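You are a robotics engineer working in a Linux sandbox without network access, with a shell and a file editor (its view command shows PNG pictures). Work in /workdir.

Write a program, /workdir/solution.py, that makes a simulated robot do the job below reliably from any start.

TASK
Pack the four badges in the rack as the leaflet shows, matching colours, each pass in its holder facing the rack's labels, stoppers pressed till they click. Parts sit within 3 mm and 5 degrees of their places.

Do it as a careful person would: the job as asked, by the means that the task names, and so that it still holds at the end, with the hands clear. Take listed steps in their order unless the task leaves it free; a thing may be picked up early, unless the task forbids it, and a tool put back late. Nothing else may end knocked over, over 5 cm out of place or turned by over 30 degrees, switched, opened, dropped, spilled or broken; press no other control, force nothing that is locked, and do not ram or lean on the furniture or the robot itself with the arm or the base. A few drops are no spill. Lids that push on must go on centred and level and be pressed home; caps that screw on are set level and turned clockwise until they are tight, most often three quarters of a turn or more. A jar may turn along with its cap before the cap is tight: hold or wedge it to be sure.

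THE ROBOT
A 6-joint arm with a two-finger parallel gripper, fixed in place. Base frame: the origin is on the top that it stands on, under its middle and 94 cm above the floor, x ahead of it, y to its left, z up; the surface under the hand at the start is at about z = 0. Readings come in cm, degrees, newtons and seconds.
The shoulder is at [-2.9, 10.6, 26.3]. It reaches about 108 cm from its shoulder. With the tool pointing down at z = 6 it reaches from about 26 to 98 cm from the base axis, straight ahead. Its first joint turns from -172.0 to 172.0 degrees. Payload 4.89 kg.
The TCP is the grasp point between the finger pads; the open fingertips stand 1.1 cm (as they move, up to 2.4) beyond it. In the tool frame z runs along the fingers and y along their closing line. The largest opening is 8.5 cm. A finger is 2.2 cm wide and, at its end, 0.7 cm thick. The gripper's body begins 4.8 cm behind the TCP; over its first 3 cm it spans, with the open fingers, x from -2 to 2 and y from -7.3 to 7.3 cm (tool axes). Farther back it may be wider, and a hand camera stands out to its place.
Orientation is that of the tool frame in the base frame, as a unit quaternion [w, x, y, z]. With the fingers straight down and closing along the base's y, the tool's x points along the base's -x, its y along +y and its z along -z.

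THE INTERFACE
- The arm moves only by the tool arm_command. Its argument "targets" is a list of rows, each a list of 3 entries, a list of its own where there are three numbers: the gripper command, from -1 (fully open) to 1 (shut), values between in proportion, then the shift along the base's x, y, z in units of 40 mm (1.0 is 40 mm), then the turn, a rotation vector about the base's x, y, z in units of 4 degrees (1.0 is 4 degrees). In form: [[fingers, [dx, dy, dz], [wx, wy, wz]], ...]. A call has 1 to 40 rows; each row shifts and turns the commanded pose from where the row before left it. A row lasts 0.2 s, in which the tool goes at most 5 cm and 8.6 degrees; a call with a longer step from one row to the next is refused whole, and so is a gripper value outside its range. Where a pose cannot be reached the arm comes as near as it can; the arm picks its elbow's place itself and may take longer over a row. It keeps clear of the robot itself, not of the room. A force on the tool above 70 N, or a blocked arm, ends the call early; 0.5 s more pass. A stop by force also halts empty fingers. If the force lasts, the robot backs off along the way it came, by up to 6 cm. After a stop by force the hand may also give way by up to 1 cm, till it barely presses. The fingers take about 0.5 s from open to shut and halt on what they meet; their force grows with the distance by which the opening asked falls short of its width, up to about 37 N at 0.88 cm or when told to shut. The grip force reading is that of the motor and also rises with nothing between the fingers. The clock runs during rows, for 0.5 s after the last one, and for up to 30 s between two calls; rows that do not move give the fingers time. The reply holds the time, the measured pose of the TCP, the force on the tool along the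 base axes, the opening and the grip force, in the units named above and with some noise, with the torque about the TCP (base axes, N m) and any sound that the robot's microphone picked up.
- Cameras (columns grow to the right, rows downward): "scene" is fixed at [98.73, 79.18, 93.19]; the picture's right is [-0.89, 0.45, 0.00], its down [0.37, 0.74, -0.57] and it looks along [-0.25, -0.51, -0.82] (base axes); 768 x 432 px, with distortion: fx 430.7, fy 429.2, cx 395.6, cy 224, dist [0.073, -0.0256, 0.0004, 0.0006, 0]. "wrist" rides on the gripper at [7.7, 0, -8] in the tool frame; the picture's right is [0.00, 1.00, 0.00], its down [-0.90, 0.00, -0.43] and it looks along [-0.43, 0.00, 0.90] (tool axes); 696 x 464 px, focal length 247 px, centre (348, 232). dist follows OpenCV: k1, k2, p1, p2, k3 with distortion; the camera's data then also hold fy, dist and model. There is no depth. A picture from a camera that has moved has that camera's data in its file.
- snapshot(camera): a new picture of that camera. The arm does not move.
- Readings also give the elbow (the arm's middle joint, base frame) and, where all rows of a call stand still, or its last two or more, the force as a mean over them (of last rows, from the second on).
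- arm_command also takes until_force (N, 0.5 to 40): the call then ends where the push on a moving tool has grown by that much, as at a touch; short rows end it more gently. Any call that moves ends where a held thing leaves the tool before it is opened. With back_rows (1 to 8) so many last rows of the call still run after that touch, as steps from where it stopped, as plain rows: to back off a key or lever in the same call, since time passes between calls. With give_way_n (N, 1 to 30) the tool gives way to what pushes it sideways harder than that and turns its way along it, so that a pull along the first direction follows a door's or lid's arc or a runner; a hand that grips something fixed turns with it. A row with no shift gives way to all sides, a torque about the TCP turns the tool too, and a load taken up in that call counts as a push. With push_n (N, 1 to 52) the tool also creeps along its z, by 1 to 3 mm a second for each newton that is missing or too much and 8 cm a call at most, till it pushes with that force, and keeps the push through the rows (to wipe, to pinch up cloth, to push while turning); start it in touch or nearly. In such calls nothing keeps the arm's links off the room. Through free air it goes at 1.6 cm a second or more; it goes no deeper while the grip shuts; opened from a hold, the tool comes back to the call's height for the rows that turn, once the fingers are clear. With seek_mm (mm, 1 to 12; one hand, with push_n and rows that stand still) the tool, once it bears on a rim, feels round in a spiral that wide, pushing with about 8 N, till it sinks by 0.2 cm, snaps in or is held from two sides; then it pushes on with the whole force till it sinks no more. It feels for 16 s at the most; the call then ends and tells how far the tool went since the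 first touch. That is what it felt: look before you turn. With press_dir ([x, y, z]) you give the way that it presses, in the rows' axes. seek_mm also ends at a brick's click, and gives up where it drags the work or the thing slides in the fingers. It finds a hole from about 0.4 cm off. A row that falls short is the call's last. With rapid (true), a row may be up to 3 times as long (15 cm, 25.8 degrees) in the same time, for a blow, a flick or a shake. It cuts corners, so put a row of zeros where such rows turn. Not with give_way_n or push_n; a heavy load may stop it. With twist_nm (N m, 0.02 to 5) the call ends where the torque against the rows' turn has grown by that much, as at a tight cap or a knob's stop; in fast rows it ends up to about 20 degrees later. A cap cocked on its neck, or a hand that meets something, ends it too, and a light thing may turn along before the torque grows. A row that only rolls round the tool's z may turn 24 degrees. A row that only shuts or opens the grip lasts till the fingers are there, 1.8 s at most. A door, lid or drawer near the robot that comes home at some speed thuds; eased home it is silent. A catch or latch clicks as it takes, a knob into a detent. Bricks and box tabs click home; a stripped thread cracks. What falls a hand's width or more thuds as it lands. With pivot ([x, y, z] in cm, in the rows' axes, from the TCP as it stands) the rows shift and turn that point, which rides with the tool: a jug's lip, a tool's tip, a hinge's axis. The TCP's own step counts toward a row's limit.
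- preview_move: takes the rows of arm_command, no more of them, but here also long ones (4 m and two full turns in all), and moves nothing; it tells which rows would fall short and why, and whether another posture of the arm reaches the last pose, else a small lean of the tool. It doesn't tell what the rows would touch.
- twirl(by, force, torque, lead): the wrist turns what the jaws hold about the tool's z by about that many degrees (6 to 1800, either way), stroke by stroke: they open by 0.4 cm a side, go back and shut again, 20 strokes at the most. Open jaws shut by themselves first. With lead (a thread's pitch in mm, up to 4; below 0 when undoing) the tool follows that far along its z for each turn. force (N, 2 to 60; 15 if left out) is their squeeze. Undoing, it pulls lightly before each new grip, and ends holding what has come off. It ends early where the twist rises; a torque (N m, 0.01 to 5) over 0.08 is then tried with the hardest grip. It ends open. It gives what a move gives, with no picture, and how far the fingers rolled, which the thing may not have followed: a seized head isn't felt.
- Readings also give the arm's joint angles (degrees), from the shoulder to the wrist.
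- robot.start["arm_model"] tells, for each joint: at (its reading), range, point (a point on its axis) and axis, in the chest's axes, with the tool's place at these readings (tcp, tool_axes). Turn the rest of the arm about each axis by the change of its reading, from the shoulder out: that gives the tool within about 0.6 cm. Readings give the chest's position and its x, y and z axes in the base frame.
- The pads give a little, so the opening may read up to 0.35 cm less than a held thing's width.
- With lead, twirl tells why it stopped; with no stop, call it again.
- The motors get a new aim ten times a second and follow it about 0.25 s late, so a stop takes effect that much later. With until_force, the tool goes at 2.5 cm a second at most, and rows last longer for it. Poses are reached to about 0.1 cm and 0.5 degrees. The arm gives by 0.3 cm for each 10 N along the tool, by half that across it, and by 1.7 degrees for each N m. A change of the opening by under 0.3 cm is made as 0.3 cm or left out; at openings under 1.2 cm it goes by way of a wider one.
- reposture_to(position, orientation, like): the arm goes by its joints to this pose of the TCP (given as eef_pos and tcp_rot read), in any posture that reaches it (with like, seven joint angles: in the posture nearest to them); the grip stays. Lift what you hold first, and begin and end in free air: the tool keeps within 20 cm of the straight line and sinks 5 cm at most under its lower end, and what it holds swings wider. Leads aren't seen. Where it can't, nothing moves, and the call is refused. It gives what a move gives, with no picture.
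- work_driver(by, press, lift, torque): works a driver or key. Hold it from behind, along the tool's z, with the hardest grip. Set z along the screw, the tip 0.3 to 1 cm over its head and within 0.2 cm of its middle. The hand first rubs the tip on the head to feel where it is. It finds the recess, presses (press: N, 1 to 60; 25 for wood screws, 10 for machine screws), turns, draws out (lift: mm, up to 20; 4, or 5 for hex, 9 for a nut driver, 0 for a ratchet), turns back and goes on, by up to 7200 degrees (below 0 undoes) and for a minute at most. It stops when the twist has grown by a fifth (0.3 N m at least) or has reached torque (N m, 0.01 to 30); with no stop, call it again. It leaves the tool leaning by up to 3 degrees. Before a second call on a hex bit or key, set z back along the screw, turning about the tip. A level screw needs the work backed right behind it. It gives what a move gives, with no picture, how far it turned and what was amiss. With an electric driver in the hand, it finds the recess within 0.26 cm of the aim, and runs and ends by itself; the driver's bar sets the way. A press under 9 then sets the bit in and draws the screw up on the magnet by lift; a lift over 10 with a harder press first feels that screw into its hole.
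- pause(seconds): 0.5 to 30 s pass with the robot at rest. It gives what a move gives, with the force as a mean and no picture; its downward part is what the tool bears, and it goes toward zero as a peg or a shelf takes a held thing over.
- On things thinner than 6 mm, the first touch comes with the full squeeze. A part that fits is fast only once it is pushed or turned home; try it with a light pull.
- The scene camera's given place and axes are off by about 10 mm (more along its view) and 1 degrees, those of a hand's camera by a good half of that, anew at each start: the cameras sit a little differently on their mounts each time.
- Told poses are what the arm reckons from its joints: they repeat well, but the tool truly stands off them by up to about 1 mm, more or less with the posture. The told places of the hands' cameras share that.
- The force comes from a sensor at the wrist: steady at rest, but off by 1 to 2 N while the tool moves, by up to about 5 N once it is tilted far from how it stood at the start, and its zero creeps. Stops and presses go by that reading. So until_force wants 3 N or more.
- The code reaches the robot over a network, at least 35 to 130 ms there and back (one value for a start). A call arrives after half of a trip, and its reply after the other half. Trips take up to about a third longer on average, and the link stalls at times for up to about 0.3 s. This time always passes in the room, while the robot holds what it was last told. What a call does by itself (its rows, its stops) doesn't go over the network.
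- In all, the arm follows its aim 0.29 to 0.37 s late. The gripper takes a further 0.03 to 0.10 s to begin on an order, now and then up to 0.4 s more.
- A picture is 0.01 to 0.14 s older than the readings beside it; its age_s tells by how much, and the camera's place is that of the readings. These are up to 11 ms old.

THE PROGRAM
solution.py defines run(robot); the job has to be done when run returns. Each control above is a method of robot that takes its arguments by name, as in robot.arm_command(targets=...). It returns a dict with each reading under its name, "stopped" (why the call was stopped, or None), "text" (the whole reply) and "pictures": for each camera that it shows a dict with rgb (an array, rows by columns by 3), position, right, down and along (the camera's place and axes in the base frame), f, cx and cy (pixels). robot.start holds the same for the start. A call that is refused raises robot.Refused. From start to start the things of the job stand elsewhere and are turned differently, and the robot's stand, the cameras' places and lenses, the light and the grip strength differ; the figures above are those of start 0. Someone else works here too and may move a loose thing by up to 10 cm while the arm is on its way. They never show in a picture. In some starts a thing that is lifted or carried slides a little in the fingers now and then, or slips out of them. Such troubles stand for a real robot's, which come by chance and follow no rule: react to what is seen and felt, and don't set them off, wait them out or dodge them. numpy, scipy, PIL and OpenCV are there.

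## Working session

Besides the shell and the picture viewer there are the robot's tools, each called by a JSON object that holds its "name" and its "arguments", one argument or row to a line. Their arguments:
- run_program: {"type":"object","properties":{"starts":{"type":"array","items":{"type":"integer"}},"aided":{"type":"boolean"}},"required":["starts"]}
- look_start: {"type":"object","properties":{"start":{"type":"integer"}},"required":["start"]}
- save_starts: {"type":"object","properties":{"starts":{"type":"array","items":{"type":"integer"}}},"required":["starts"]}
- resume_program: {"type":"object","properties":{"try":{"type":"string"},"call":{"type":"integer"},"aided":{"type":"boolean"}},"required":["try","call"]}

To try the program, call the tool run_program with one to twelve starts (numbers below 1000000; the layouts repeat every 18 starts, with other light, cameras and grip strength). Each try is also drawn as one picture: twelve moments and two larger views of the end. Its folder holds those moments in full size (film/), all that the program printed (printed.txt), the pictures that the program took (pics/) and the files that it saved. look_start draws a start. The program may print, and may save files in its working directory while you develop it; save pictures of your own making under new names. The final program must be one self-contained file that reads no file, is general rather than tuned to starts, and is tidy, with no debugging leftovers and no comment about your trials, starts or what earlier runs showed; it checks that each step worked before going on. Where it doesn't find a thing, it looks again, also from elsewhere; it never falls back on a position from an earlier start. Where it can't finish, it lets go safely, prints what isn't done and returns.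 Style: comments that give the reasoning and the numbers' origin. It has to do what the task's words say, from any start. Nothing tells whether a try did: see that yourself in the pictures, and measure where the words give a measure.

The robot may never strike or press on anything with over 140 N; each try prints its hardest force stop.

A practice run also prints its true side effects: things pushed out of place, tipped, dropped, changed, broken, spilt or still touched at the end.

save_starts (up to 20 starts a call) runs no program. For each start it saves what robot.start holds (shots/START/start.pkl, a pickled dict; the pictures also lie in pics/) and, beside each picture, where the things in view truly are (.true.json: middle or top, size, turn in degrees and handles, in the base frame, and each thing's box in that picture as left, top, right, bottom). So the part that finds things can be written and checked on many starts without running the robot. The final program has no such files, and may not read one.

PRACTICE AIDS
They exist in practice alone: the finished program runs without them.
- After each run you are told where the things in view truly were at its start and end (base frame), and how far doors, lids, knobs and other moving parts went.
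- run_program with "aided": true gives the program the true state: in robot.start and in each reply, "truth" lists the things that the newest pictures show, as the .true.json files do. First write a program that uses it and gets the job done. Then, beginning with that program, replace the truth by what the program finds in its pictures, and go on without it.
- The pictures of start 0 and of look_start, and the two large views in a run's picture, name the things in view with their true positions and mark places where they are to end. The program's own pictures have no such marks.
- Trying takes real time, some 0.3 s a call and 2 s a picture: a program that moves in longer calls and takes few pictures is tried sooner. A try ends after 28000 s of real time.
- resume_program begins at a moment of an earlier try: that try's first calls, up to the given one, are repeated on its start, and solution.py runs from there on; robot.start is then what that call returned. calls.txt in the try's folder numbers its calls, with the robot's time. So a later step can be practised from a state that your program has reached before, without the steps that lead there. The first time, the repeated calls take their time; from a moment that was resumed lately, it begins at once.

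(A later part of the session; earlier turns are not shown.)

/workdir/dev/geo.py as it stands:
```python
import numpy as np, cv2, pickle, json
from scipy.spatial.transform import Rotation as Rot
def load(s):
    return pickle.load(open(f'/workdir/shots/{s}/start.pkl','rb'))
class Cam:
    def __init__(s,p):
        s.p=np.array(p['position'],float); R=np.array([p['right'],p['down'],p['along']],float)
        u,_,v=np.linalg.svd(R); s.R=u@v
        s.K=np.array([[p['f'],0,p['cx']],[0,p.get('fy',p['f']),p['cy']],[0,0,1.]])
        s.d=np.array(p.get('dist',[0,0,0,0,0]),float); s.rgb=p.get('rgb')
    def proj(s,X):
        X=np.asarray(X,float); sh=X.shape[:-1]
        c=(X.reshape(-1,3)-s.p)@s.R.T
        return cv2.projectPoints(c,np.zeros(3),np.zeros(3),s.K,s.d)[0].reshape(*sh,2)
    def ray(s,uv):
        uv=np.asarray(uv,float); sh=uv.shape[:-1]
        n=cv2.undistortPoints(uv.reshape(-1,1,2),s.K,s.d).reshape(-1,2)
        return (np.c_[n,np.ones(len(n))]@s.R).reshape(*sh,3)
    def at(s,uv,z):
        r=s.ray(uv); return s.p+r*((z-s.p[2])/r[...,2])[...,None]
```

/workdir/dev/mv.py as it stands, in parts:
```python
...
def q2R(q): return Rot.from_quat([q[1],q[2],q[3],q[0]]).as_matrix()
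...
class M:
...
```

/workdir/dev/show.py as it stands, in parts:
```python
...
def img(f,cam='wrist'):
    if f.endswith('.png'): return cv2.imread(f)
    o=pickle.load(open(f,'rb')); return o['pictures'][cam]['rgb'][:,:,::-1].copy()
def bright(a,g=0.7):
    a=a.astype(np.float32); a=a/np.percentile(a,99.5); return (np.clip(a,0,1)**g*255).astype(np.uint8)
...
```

View /workdir/v/a.png

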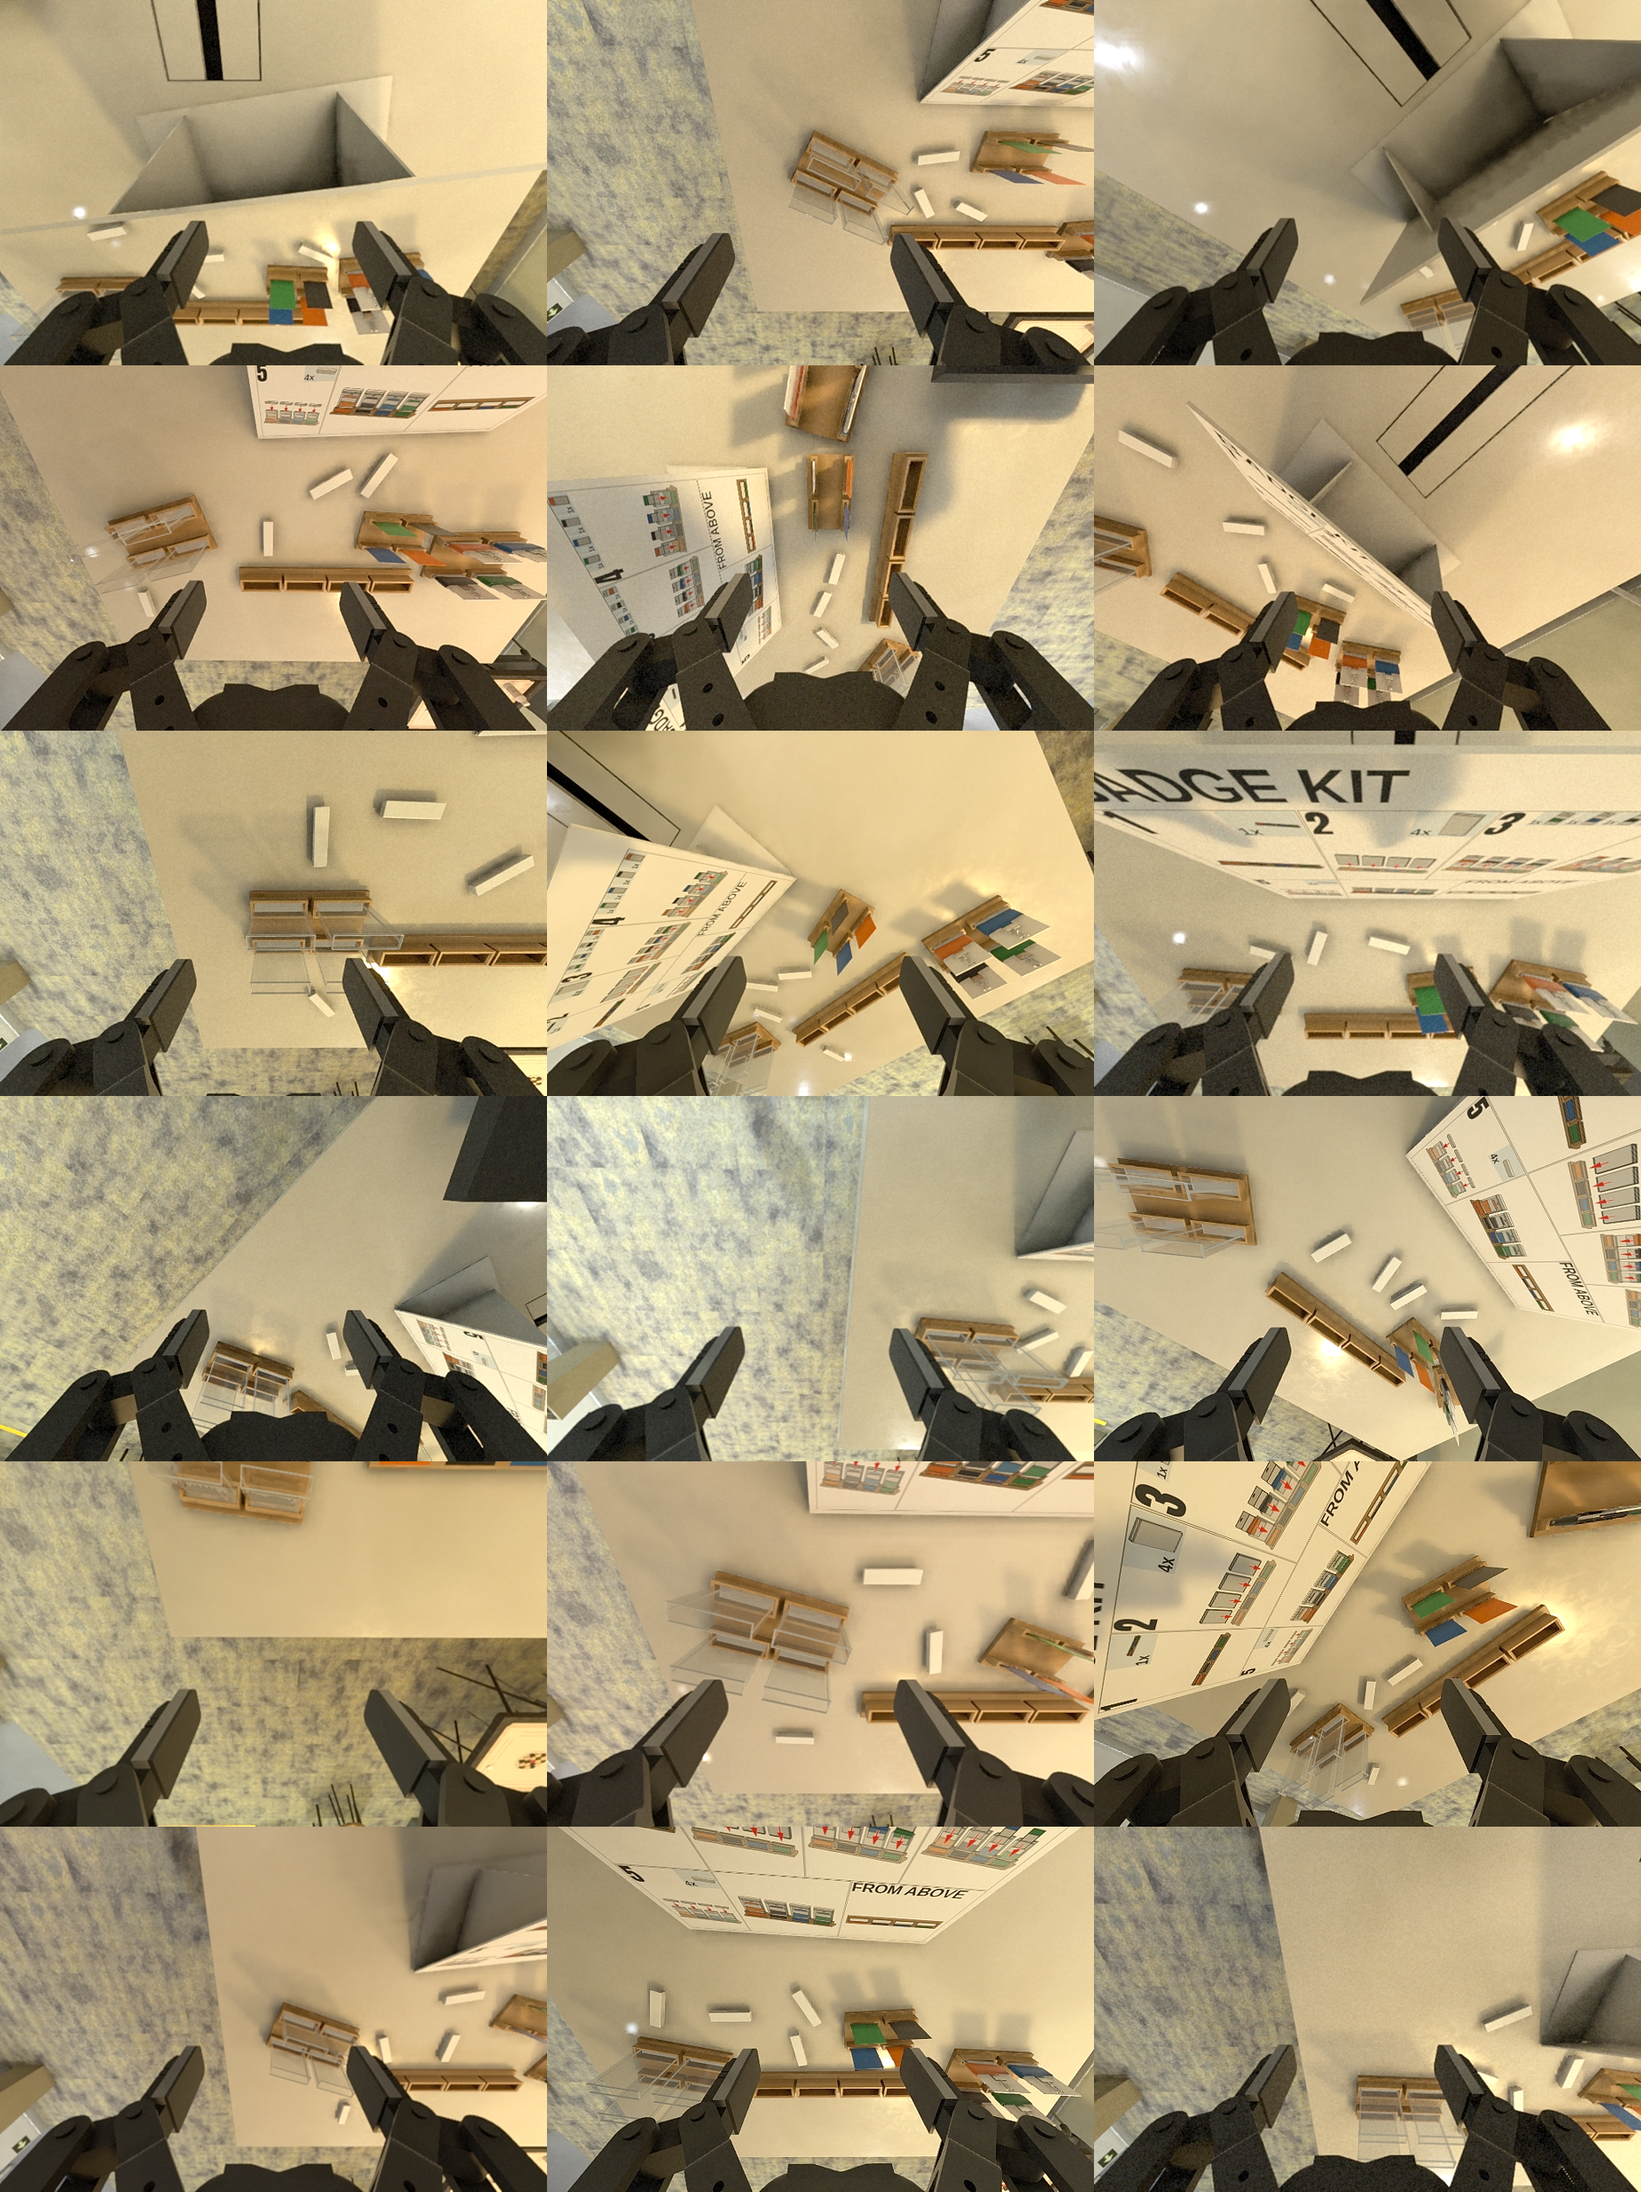

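View /workdir/v/b.png

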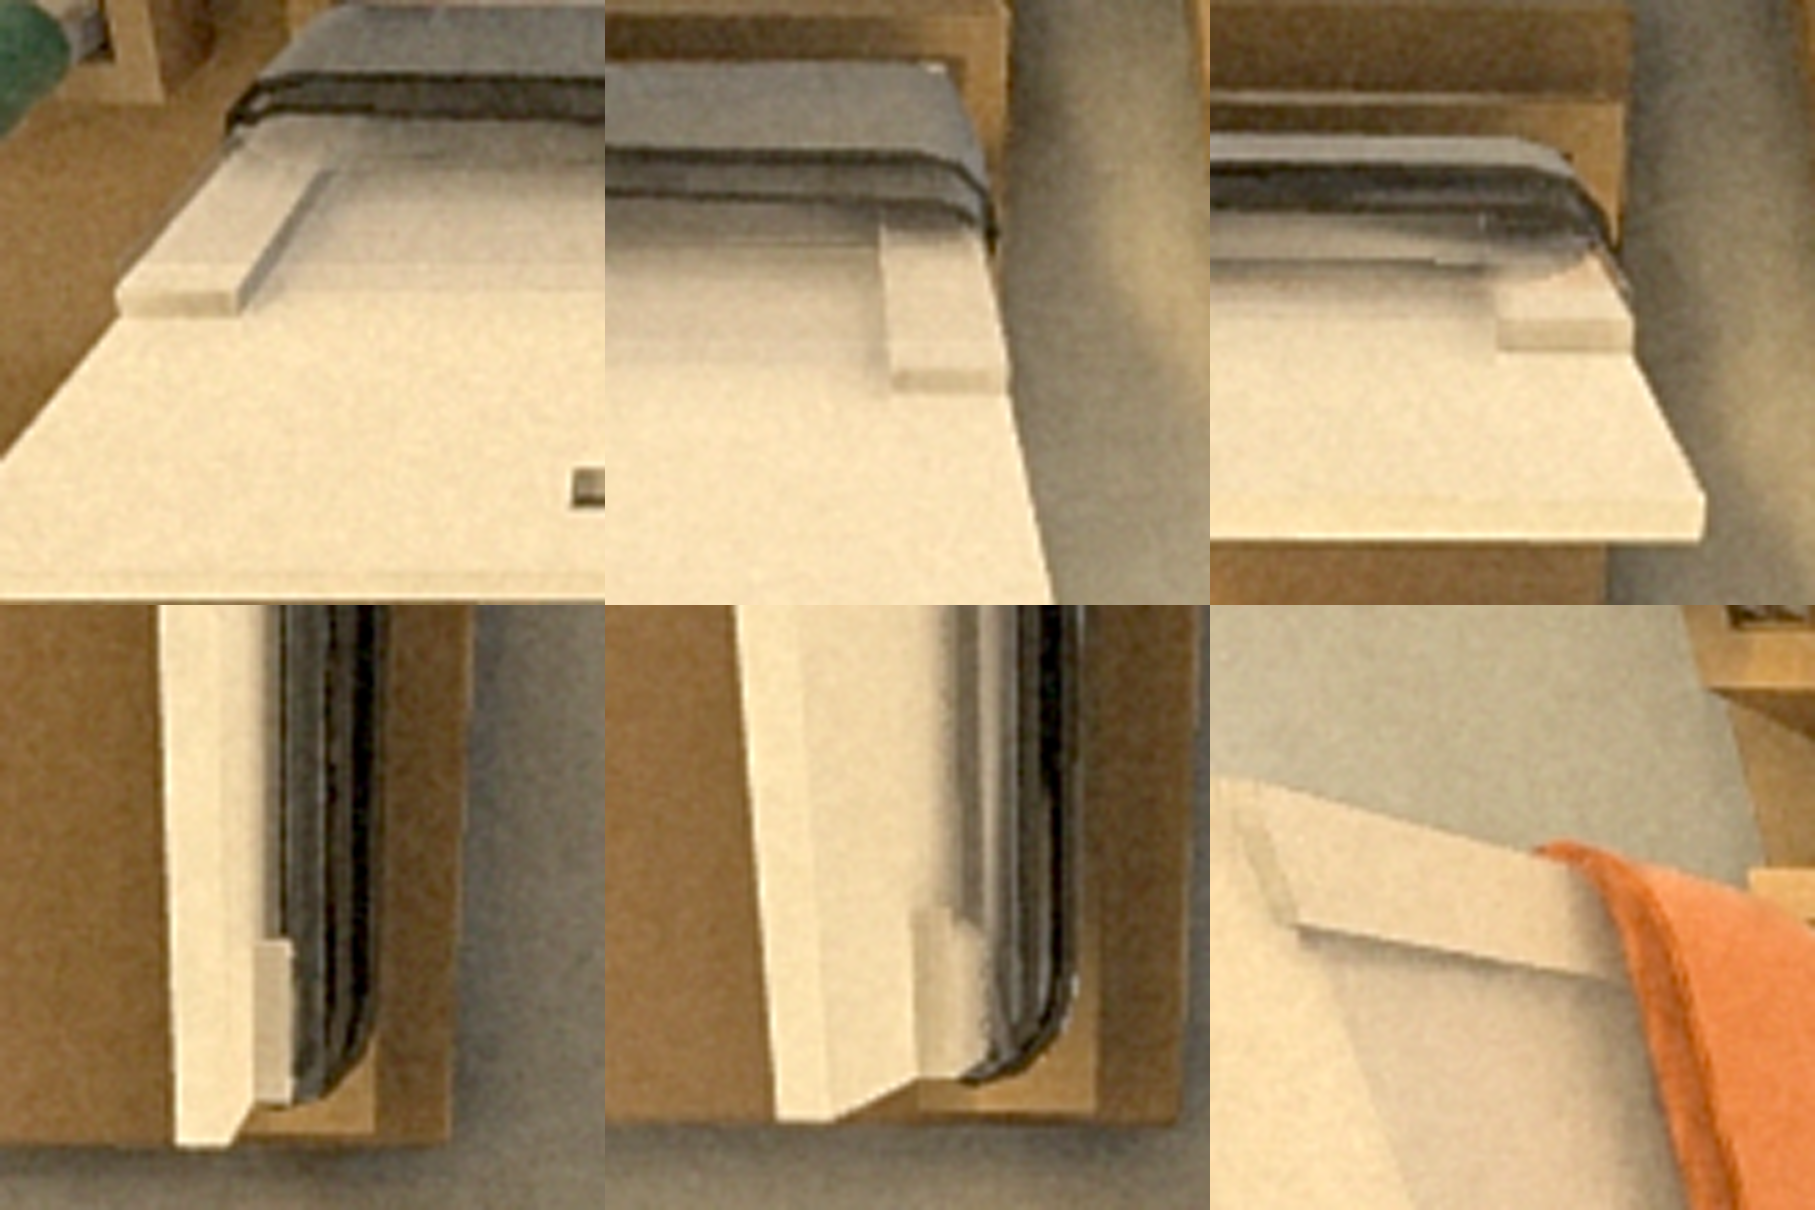

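```bash
cd /workdir/dev; cat > eng.py <<'EOF'
import numpy as np, cv2, pickle
from scipy.spatial.transform import Rotation as Rot
CAM_T=np.array([7.7,0,-8.]); 
_a=np.radians(25.5)
CAM_R=np.array([[0,1,0],[-np.cos(_a),0,-np.sin(_a)],[-np.sin(_a),0,np.cos(_a)]])
def rv(v): return cv2.Rodrigues(np.asarray(v,float))[0]
def rz(d):
    c,s=np.cos(np.radians(d)),np.sin(np.radians(d)); return np.array([[c,-s,0],[s,c,0],[0,0,1.]])
class V:
    def __init__(s,o):
        p=o['pictures']['wrist']; s.o=o
        s.rgb=p['rgb']; R=np.array([p['right'],p['down'],p['along']],float); u,_,v=np.linalg.svd(R); s.R0=u@v; s.p0=np.array(p['position'],float)
        s.f=p['f']; s.c=np.array([p['cx'],p['cy']],float)+OFF
        s.Rt=s.R0.T@CAM_R; s.pt=s.p0-s.Rt@CAM_T
        s.im=cv2.GaussianBlur(np.sqrt(s.rgb.astype(np.float32)+4),(0,0),0.6)
        s.width=o['width']
    def pose(s,h):
        return s.p0+s.Rt@h[:3], rv(np.radians(h[3:6]))@s.R0
    def proj(s,X,h):
        p,R=s.pose(h); c=(X-p)@R.T
        return c[...,:2]/np.maximum(c[...,2:],1e-3)*s.f+s.c
    def ray(s,uv,h):
        p,R=s.pose(h); uv=np.asarray(uv,float); n=(uv-s.c)/s.f
        return p,np.concatenate([n,np.ones(n.shape[:-1]+(1,))],-1)@R
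    def at(s,uv,z,h):
        p,r=s.ray(uv,h); return p+r*((z-p[2])/r[...,2])[...,None]
OFF=-0.5
def ld(f): return V(pickle.load(open(f,'rb')))
def rect(cx,cy,a,b,z):
    c=[(cx-a,cy-b,z),(cx+a,cy-b,z),(cx+a,cy+b,z),(cx-a,cy+b,z)]
    return [(c[i],c[(i+1)%4]) for i in range(4)]
def samples(segs,counts):
    segs=np.array(segs,float); idx=np.repeat(np.arange(len(segs)),counts)
    t=np.concatenate([(np.arange(n)+1)/(n+1) for n in counts])
    d=segs[:,1]-segs[:,0]
    return segs[idx,0]+d[idx]*t[:,None], (d/np.linalg.norm(d,axis=1)[:,None])[idx], idx
def hidden(P,eye,boxes,eps=0.03):
    d=eye-P; d=d/np.linalg.norm(d,axis=1)[:,None]; d[np.abs(d)<1e-9]=1e-9
    B=np.array(boxes,float); lo=B[:,0]+eps; hi=B[:,1]-eps
    a=(lo[None]-P[:,None])/d[:,None]; b=(hi[None]-P[:,None])/d[:,None]
    t0=np.minimum(a,b).max(2); t1=np.maximum(a,b).min(2)
    return ((t1>t0)&(t1>0)).any(1)
def measure(im,uv,tn,reach,half=2):
    n=np.c_[-tn[:,1],tn[:,0]]
    s=np.arange(-reach-1,reach+1.01,0.5); acc=0
    for k in np.arange(-half,half+.1,1):
        q=(uv+k*tn)[:,None]+n[:,None]*s[None,:,None]
        acc=acc+cv2.remap(im,q[...,0].astype(np.float32),q[...,1].astype(np.float32),cv2.INTER_CUBIC,borderMode=cv2.BORDER_REPLICATE)
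    acc/=2*half+1
    g=np.linalg.norm(acc[:,2:]-acc[:,:-2],axis=2); s=s[1:-1]
    pk=(g[:,1:-1]>=g[:,2:])&(g[:,1:-1]>g[:,:-2])
    sc=np.where(pk,g[:,1:-1]*np.exp(-0.5*(s[1:-1]/(0.6*reach))**2),0)
    j=sc.argmax(1)+1; i=np.arange(len(j))
    a,b,c=g[i,j-1],g[i,j],g[i,j+1]
    d=s[j]+0.5*0.5*(a-c)/np.minimum(a-2*b+c,-1e-6)
    return n,d,np.where(sc.max(1)>0,b,0)
def grip_mask(v):
    m=np.zeros(v.rgb.shape[:2],np.uint8)
    cv2.fillPoly(m,[np.array([(0,464),(0,380),(110,320),(220,250),(275,250),(275,370),(420,370),(420,250),(480,250),(590,320),(696,380),(696,464)])],1)
    if v.width<8: m[240:,150:550]=1
    return m
def fit(views,model,x0,free,sig=None,reaches=(6,4,3,2,2,2),verbose=True):
    """model(x)->(segs local, boxes local, (R,t), h)"""
    x=dict(x0); segs=np.array(model(x)[0],float)
    counts=np.maximum(1,(np.linalg.norm(segs[:,1]-segs[:,0],axis=1)/0.5).astype(int))
    def pts(x):
        segs,boxes,(R,t),h=model(x); P,T,idx=samples(segs,counts); return P,T,boxes,R,t,h,idx
    for reach in reaches:
        P,T,boxes,R,t,h,idx=pts(x); M=[]
        for v in views:
            eye=v.pose(h)[0]; W=P@R.T+t
            uv=v.proj(W,h); tn=v.proj(W+0.01*T@R.T,h)-uv; L=np.linalg.norm(tn,axis=1); tn/=L[:,None]+1e-12
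            ok=(uv[:,0]>6)&(uv[:,0]<690)&(uv[:,1]>6)&(uv[:,1]<458)&(L>0.01)&((W-eye)@v.pose(h)[1][2]>1)
            if len(boxes): ok&=~hidden(P,(eye-t)@R,boxes)
            i=np.flatnonzero(ok); i=i[grip_mask(v)[uv[i,1].astype(int),uv[i,0].astype(int)]==0]
            if not len(i): continue
            n,d,g=measure(v.im,uv[i],tn[i],reach)
            M.append((v,i,n,uv[i]+n*d[:,None],np.clip((g-0.12)/0.5,0,1)))
        def res(x):
            P,T,boxes,R,t,h,idx=pts(x); W=P@R.T+t
            return np.concatenate([((v.proj(W[i],h)-q)*n).sum(1) for v,i,n,q,w in M])
        w0=np.concatenate([m[4] for m in M])
        for it in range(3):
            r=res(x); J=np.array([(res({**x,k:x[k]+1e-3})-r)/1e-3 for k in free]).T
            w=w0/(1+(r/(0.15*reach))**2)
            A=J.T@(J*w[:,None])+np.eye(len(free))*3.0
            dx=-np.linalg.solve(A,J.T@(w*r))
            for k,dd in zip(free,dx): x[k]+=dd
    r=res(x)
    if verbose:
        print({k:round(x[k],3) for k in free}, 'med',np.round(np.median(np.abs(r[w0>0.5])),3))
        o=0; S=[]
        for m in M:
            k=len(m[1]); rr=r[o:o+k][m[4]>0.5]; o+=k; S.append(round(float(np.median(np.abs(rr))),2) if len(rr) else None)
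        print(S)
    return x
def overlay(v,model,x,sc=2,crop=None):
    from show import bright
    segs,boxes,(R,t),h=model(x); segs=np.array(segs,float)
    P,T,idx=samples(segs,np.maximum(2,(np.linalg.norm(segs[:,1]-segs[:,0],axis=1)/0.25).astype(int)))
    eye=v.pose(h)[0]
    if len(boxes): P=P[~hidden(P,(eye-t)@R,boxes)]
    uv=v.proj(P@R.T+t,h)
    im=cv2.resize(bright(v.rgb[:,:,::-1]),None,fx=sc,fy=sc,interpolation=cv2.INTER_CUBIC)
    for q in (uv+0.5)*sc-0.5:
        if abs(q).max()<1e4: cv2.circle(im,(int(round(q[0]*16)),int(round(q[1]*16))),12,(255,0,255),-1,cv2.LINE_AA,4)
    if crop: im=im[int(crop[1]*sc):int(crop[3]*sc),int(crop[0]*sc):int(crop[2]*sc)]
    return im
HK=['hx','hy','hz','ha','hb','hc']
def H(x): return np.array([x[k] for k in HK])
EOF
cat > t1.py <<'EOF'
from eng import *
from mv import q2R
d='../runs/005_start4/'
VS=[ld(d+f'r{i}.pkl') for i in range(13)]
for v in VS[:13:3]:
    print(np.round(v.pt-v.o['eef_pos'],2),np.round(Rot.from_matrix(v.Rt@q2R(v.o['tcp_rot']).T).as_rotvec(degrees=True),2))
# triangulate a few rim corners (picture b, scale .95)
from scipy.optimize import least_squares
def px(k,x,y): return np.array([(x-661*(k%3))/0.95,(y-380*(k//3))/0.95])
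obs=[ # view, corner(sx,sy), px
(0,(-1,1),px(0,120,81)),(0,(-1,-1),px(0,132,119)),(0,(1,1),px(0,537,83)),(0,(1,-1),px(0,526,120)),
(1,(-1,1),px(1,849,178)),(1,(-1,-1),px(1,860,221)),(2,(1,1),px(2,1793,177)),(2,(1,-1),px(2,1783,222)),
(7,(1,-1),px(7,792,921)),(7,(1,1),px(7,799,954)),(7,(-1,-1),px(7,1183,919)),(7,(-1,1),px(7,1175,953)),
(6,(-1,-1),px(6,344,853)),(6,(-1,1),px(6,389,853)),(4,(1,-1),px(4,980,720)),(4,(1,1),px(4,1002,720)),(9,(-1,-1),px(9,601,1246)),(9,(-1,1),px(9,584,1307))]
def f(p):
    x,y,a,L,W,Z=p[:6]; h=p[6:]
    return np.concatenate([VS[k].proj(rz(a)@np.array([sx*L,sy*W,Z])+[x,y,0],h)-q for k,(sx,sy),q in obs]+[h*1])
r=least_squares(f,[44.6,-20.3,0,21,1.8,4.2,0,0,0,0,0,0]); print(np.round(r.x,2),np.round(r.fun,1))
EOF
python3 t1.py
```

```text
Traceback (most recent call last):
  File "/workdir/dev/t1.py", line 4, in <module>
    VS=[ld(d+f'r{i}.pkl') for i in range(13)]
        ~~^^^^^^^^^^^^^^^
  File "/workdir/dev/eng.py", line 28, in ld
    def ld(f): return V(pickle.load(open(f,'rb')))
                      ~^^^^^^^^^^^^^^^^^^^^^^^^^^^
  File "/workdir/dev/eng.py", line 16, in __init__
    s.width=o['width']
            ~^^^^^^^^^
KeyError: 'width'
```

```bash
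cd /workdir/dev; python3 -c "
import pickle
o=pickle.load(open('../runs/005_start4/r0.pkl','rb')); print({k:v for k,v in o.items() if k!='pictures'}); print({k:v for k,v in o['pictures']['wrist'].items() if k!='rgb'})
from geo import *; from mv import *
for s in range(0,18,3):
    d=load(s); p=d['pictures']['wrist']; R=q2R(d['tcp_rot']); print(np.round(R.T@(p['position']-d['eef_pos']),2), np.round(R.T@p['along'],4), np.round(R.T@p['right'],4))
" | cut -c1-600; sed -i "s/s.width=o\['width'\]/s.width=o.get('width',8.5)/" eng.py; sed -i '/^for v in VS\[:13:3\]/,+1d' t1.py; python3 t1.py
```

```text
{'stopped': None, 'text': 'taken', 'taken': '', 'truth': [{'name': 'clear badge sleeve', 'centre': [92.2, -14.4, 6.8], 'size': [8.4, 2.1, 11.6], 'yaw': 157.0, 'tilt': 0, 'foot_top_z': [1.0, 12.6]}, {'name': 'orange lanyard bundle', 'centre': [15.7, -40.4, 6.2], 'size': [7.4, 1.3, 10.4], 'yaw': 166.0, 'tilt': 0, 'foot_top_z': [1.0, 11.4]}, {'name': 'visitor pass', 'centre': [27.7, -32.0, 5.3], 'size': [5.4, 0.1, 8.6], 'yaw': -180.0, 'tilt': 2, 'foot_top_z': [1.0, 9.6]}, {'name': 'clear badge sleeve', 'centre': [82.4, -10.2, 6.8], 'size': [8.4, 2.1, 11.6], 'yaw': 157.0, 'tilt': 0, 'foot_top_z': 
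{'position': array([ 44.92, -19.94,  29.84]), 'right': array([ 1.    ,  0.0023, -0.0016]), 'down': array([ 0.0028, -0.9028,  0.43  ]), 'along': array([-4.000e-04, -4.300e-01, -9.028e-01]), 'f': 247.3, 'cx': 348.0, 'cy': 232.0, 'age_s': 0.03}
[ 7.71 -0.03 -7.96] [-4.304e-01  3.000e-04  9.026e-01] [-6.e-04  1.e+00 -6.e-04]
[ 7.67 -0.01 -7.97] [-4.291e-01 -7.000e-04  9.032e-01] [7.e-04 1.e+00 1.e-03]
[ 7.68 -0.02 -7.96] [-4.303e-01 -8.000e-04  9.027e-01] [-1.7e-03  1.0e+00  1.0e-04]
[ 7.67  0.   -7.96] [-0.4293  0.0013  0.9031] [ 0.      1.     -0.0015]
[ 7.71  0.01 -7.94] [-4.302e-01 -9.000e-04  9.027e-01] [-2.e-04  1.e+00  9.e-04]
[ 7.7  -0.01 -7.95] [-4.295e-01  9.000e-04  9.030e-01] [ 1.7e-03  1.0e+00 -2.0e-04]
[ 44.9  -19.92   0.42  20.43   1.69   3.38  -0.55  -0.28  -0.15   0.17
  -0.78   0.22] [-0.  -0.8  0.6 -0.8  0.2 -0.3 -1.3 -0.1 -2.2  2.5 -1.9  1.3  1.9  1.4
  0.8 -1.8 -0.5  0.2  4.  -1.5  1.7  2.3 -1.3 -1.2  2.2  0.4  0.5  0.6
 -1.3  0.7  0.7  0.6  4.  -0.9 -7.1 -2.1 -0.6 -0.3 -0.2  0.2 -0.8  0.2]
```

```bash
cd /workdir/dev; python3 -c "
from geo import *; from mv import *
A=[]
for s in range(18):
    d=load(s); p=d['pictures']['wrist']; am=d['arm_model']; R=np.array(am['tool_axes']).T
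    R2=q2R(d['tcp_rot'])
    A.append(np.r_[R2.T@(p['position']-d['eef_pos']), np.degrees(np.arcsin(-(R2.T@p['along'])[0]))])
print(np.mean(A,0),np.std(A,0))
"
sed -i 's/CAM_T=np.array(\[7.7,0,-8.\]); /CAM_T=np.array([7.69,0,-7.96])/; s/np.radians(25.5)/np.radians(25.46)/' eng.py
cat > t2.py <<'EOF'
from eng import *
d='../runs/005_start4/'
VS=[ld(d+f'r{i}.pkl') for i in range(13)]
def rack(x):
    S=rect(0,0,x['bl'],x['bw'],x['bz']); B=[((-x['bl'],-x['bw'],0),(x['bl'],x['bw'],x['bz']))]
    for k in range(4):
        c=(k-1.5)*x['pitch']; a,b,z=x['ol'],x['ow'],x['oz']; il,iw=x['il'],x['iw']
        S+=rect(c,0,a,b,z)+rect(c,0,il,iw,x['iz'])+rect(c,0,x['cl'],x['cw'],z)
        S+=[((c-x['ll'],x['l0'],x['bz']),(c-x['ll'],x['l1'],x['bz'])),((c+x['ll'],x['l0'],x['bz']),(c+x['ll'],x['l1'],x['bz']))]
        for lo,hi in [((c-a,-b,0),(c+a,-x['cw'],z)),((c-a,x['cw'],0),(c+a,b,z)),((c-a,-b,0),(c-x['cl'],b,z)),((c+x['cl'],-b,0),(c+a,b,z))]: B.append((lo,hi))
        for lo,hi in [((c-a,-b,0),(c+a,-iw,x['iz'])),((c-a,iw,0),(c+a,b,x['iz'])),((c-a,-b,0),(c-il,b,x['iz'])),((c+il,-b,0),(c+a,b,x['iz']))]: B.append((lo,hi))
    return S,B,(rz(x['a']),np.array([x['x'],x['y'],0])),H(x)
x=dict(x=44.9,y=-19.92,a=.42,bl=21,bw=2.9,bz=1.,pitch=10.3,ol=4.95,ow=1.75,oz=3.5,il=4.3,iw=1.15,iz=3.2,cl=4.55,cw=1.4,ll=4,l0=1.8,l1=2.7,hx=-.55,hy=-.28,hz=-.15,ha=.17,hb=-.78,hc=.22)
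if __name__=='__main__':
    x=fit(VS,rack,x,['x','y','a','bl','bw','pitch','ol','ow','oz','ll']+HK,reaches=(6,6,4,4,3,3,3))
    x=fit(VS,rack,x,list(x),reaches=(3,3,2,2,2))
    pickle.dump(x,open('rack.pkl','wb'))
    cv2.imwrite('../v/a.png',np.vstack([overlay(VS[1],rack,x,3.5,(180,140,696,250)),overlay(VS[3],rack,x,3.5,(100,0,616,140)),overlay(VS[9],rack,x,3.5,(140,70,656,200))]))
EOF
time python3 t2.py
```

```text
[ 7.70144931e+00 -7.52532606e-03 -7.95636578e+00  2.54517055e+01] [0.03258819 0.01911816 0.01542595 0.03139984]
{'x': np.float64(44.966), 'y': np.float64(-19.888), 'a': np.float64(-0.011), 'bl': np.float64(20.964), 'bw': np.float64(3.03), 'pitch': np.float64(10.421), 'ol': np.float64(4.9), 'ow': np.float64(1.739), 'oz': np.float64(3.537), 'll': np.float64(3.972), 'hx': np.float64(-0.522), 'hy': np.float64(-0.172), 'hz': np.float64(-0.366), 'ha': np.float64(0.23), 'hb': np.float64(-0.653), 'hc': np.float64(-0.132)} med 0.451
[0.47, 0.42, 0.44, 0.7, 0.47, 0.46, 0.43, 0.38, 0.43, 0.52, 0.36, 0.41, 0.46]
{'x': np.float64(44.957), 'y': np.float64(-19.878), 'a': np.float64(-0.001), 'bl': np.float64(21.069), 'bw': np.float64(3.101), 'bz': np.float64(-0.539), 'pitch': np.float64(10.394), 'ol': np.float64(4.892), 'ow': np.float64(1.739), 'oz': np.float64(1.574), 'il': np.float64(4.245), 'iw': np.float64(1.099), 'iz': np.float64(1.34), 'cl': np.float64(4.51), 'cw': np.float64(1.358), 'll': np.float64(3.964), 'l0': np.float64(1.809), 'l1': np.float64(2.709), 'hx': np.float64(-0.509), 'hy': np.float64(-0.172), 'hz': np.float64(1.641), 'ha': np.float64(0.283), 'hb': np.float64(-0.639), 'hc': np.float64(-0.135)} med 0.179
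[0.25, 0.2, 0.14, 0.25, 0.24, 0.21, 0.21, 0.12, 0.15, 0.13, 0.22, 0.12, 0.2]
real	0m3.211s
user	0m4.123s
sys	0m0.152s
```

View /workdir/v/a.png

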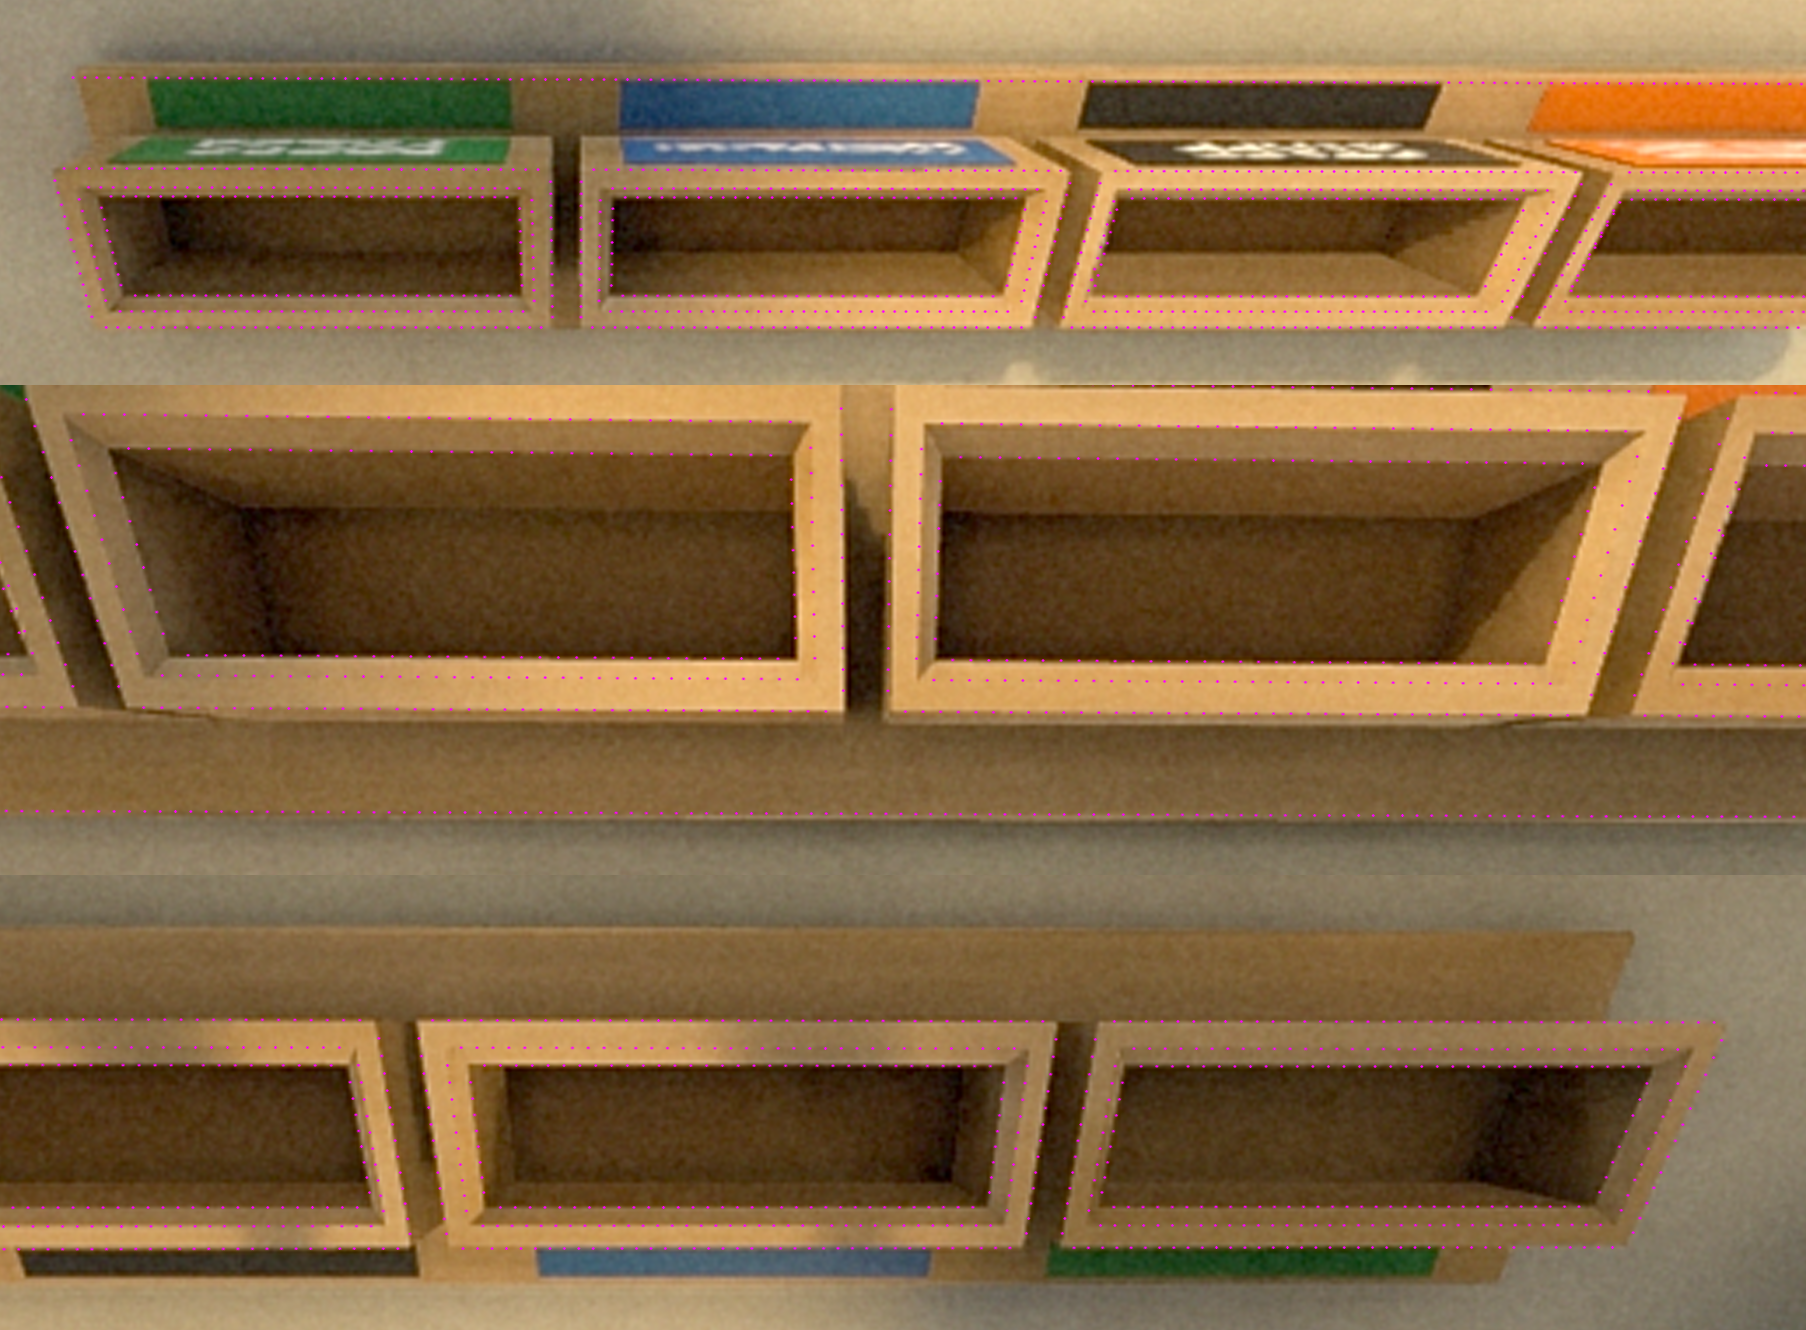

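```bash
cd /workdir/dev; sed -i 's/CAM_T=np.array(\[7.69,0,-7.96\])/CAM_T=np.array([7.70,0,-7.96])/; s/np.radians(25.46)/np.radians(25.45)/; s/print({k:round(x\[k\],3) for k in free}/print(" ".join("%s=%.3f"%(k,x[k]) for k in free)/' eng.py
cat > t3.py <<'EOF'
from eng import *
d4='../runs/004_start4/'; d5='../runs/005_start4/'
h0=dict(hx=-.51,hy=-.172,hz=-.1,ha=.283,hb=-.639,hc=-.135)
VS=[ld(d4+f'{i}.pkl') for i in 'b0 b1 b3 b4'.split()]+[ld(d5+f'h{i}.pkl') for i in range(8)]
for v in VS: v.width=8.5
def holder(x):
    a,z,t=x['w'],11.4,x['t']; rz_,rw,rt=x['rz'],x['rw'],x['rt']
    S=[((-a,-t,z),(a,-t,z)),((-a,0,z),(a,0,z))]
    for s in (-1,1):
        S+=[((s*a,-t,z),(s*a,0,z)),((s*a,0,z),(s*a,0,rz_)),((s*a,-t,z),(s*a,-t,rz_-1))]
    B=[((-a,-t,1),(a,0,z))]
    if x.get('rails'):
      for s in (-1,1):
        S+=[((s*rw,0,rz_),(s*a,0,rz_)),((s*rw,rt,rz_),(s*a,rt,rz_)),((s*rw,rt,rz_),(s*rw,rt,rz_-2)),((s*rw,0,rz_),(s*rw,rt,rz_)),((s*a,rt,rz_),(s*a,rt,rz_-2))]
        B+=[((min(s*rw,s*a),0,1),(max(s*rw,s*a),rt,rz_))]
    return S,B,(rz(x['a'])@rv([np.radians(x['lean']),0,0]),np.array([x['x'],x['y'],0])),H(x)
x=dict(h0,x=17.8,y=-32.2,a=-14,lean=0,w=3.35,t=.2,rz=8.5,rw=2.8,rt=.2)
x=fit(VS,holder,x,['x','y','a','w','hz'],reaches=(12,12,8,8,6,4,3))
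x=fit(VS,holder,x,['x','y','a','w','hz','t','lean'],reaches=(4,3,3,2))
x['rails']=1
x=fit(VS,holder,x,['rz'],reaches=(8,6,4))
x=fit(VS,holder,x,['x','y','a','w','hz','t','lean','rz','rw','rt'],reaches=(4,3,3,2))
cv2.imwrite('../v/a.png',np.vstack([overlay(VS[5],holder,x,4,(190,160,520,300)),overlay(VS[7],holder,x,4,(40,100,370+0,240)),overlay(VS[10],holder,x,4,(200,20,530,160))]))
EOF
python3 t3.py
```

```text
x=17.730 y=-32.275 a=-14.374 w=3.495 hz=-0.554 med 0.551
[1.14, 0.97, 0.39, 0.25, 2.79, 0.77, 0.38, 0.73, 0.55, 0.37, 0.88, 0.46]
x=17.729 y=-32.303 a=-14.511 w=3.504 hz=-0.572 t=0.159 lean=-0.035 med 0.409
[0.85, 0.89, 0.17, 0.16, 1.59, 0.45, 0.18, 0.65, 0.4, 0.26, 0.07, 1.27]
rz=8.807 med 0.497
[0.74, 0.56, 0.43, 0.21, 1.43, 0.75, 0.37, 0.91, 0.44, 0.28, 0.13, 0.58]
x=17.731 y=-32.294 a=-14.507 w=3.506 hz=-0.576 t=0.153 lean=0.023 rz=8.808 rw=2.782 rt=0.181 med 0.369
[0.73, 0.72, 0.25, 0.18, 0.65, 0.43, 0.21, 0.5, 0.43, 0.33, 0.09, 0.36]
```

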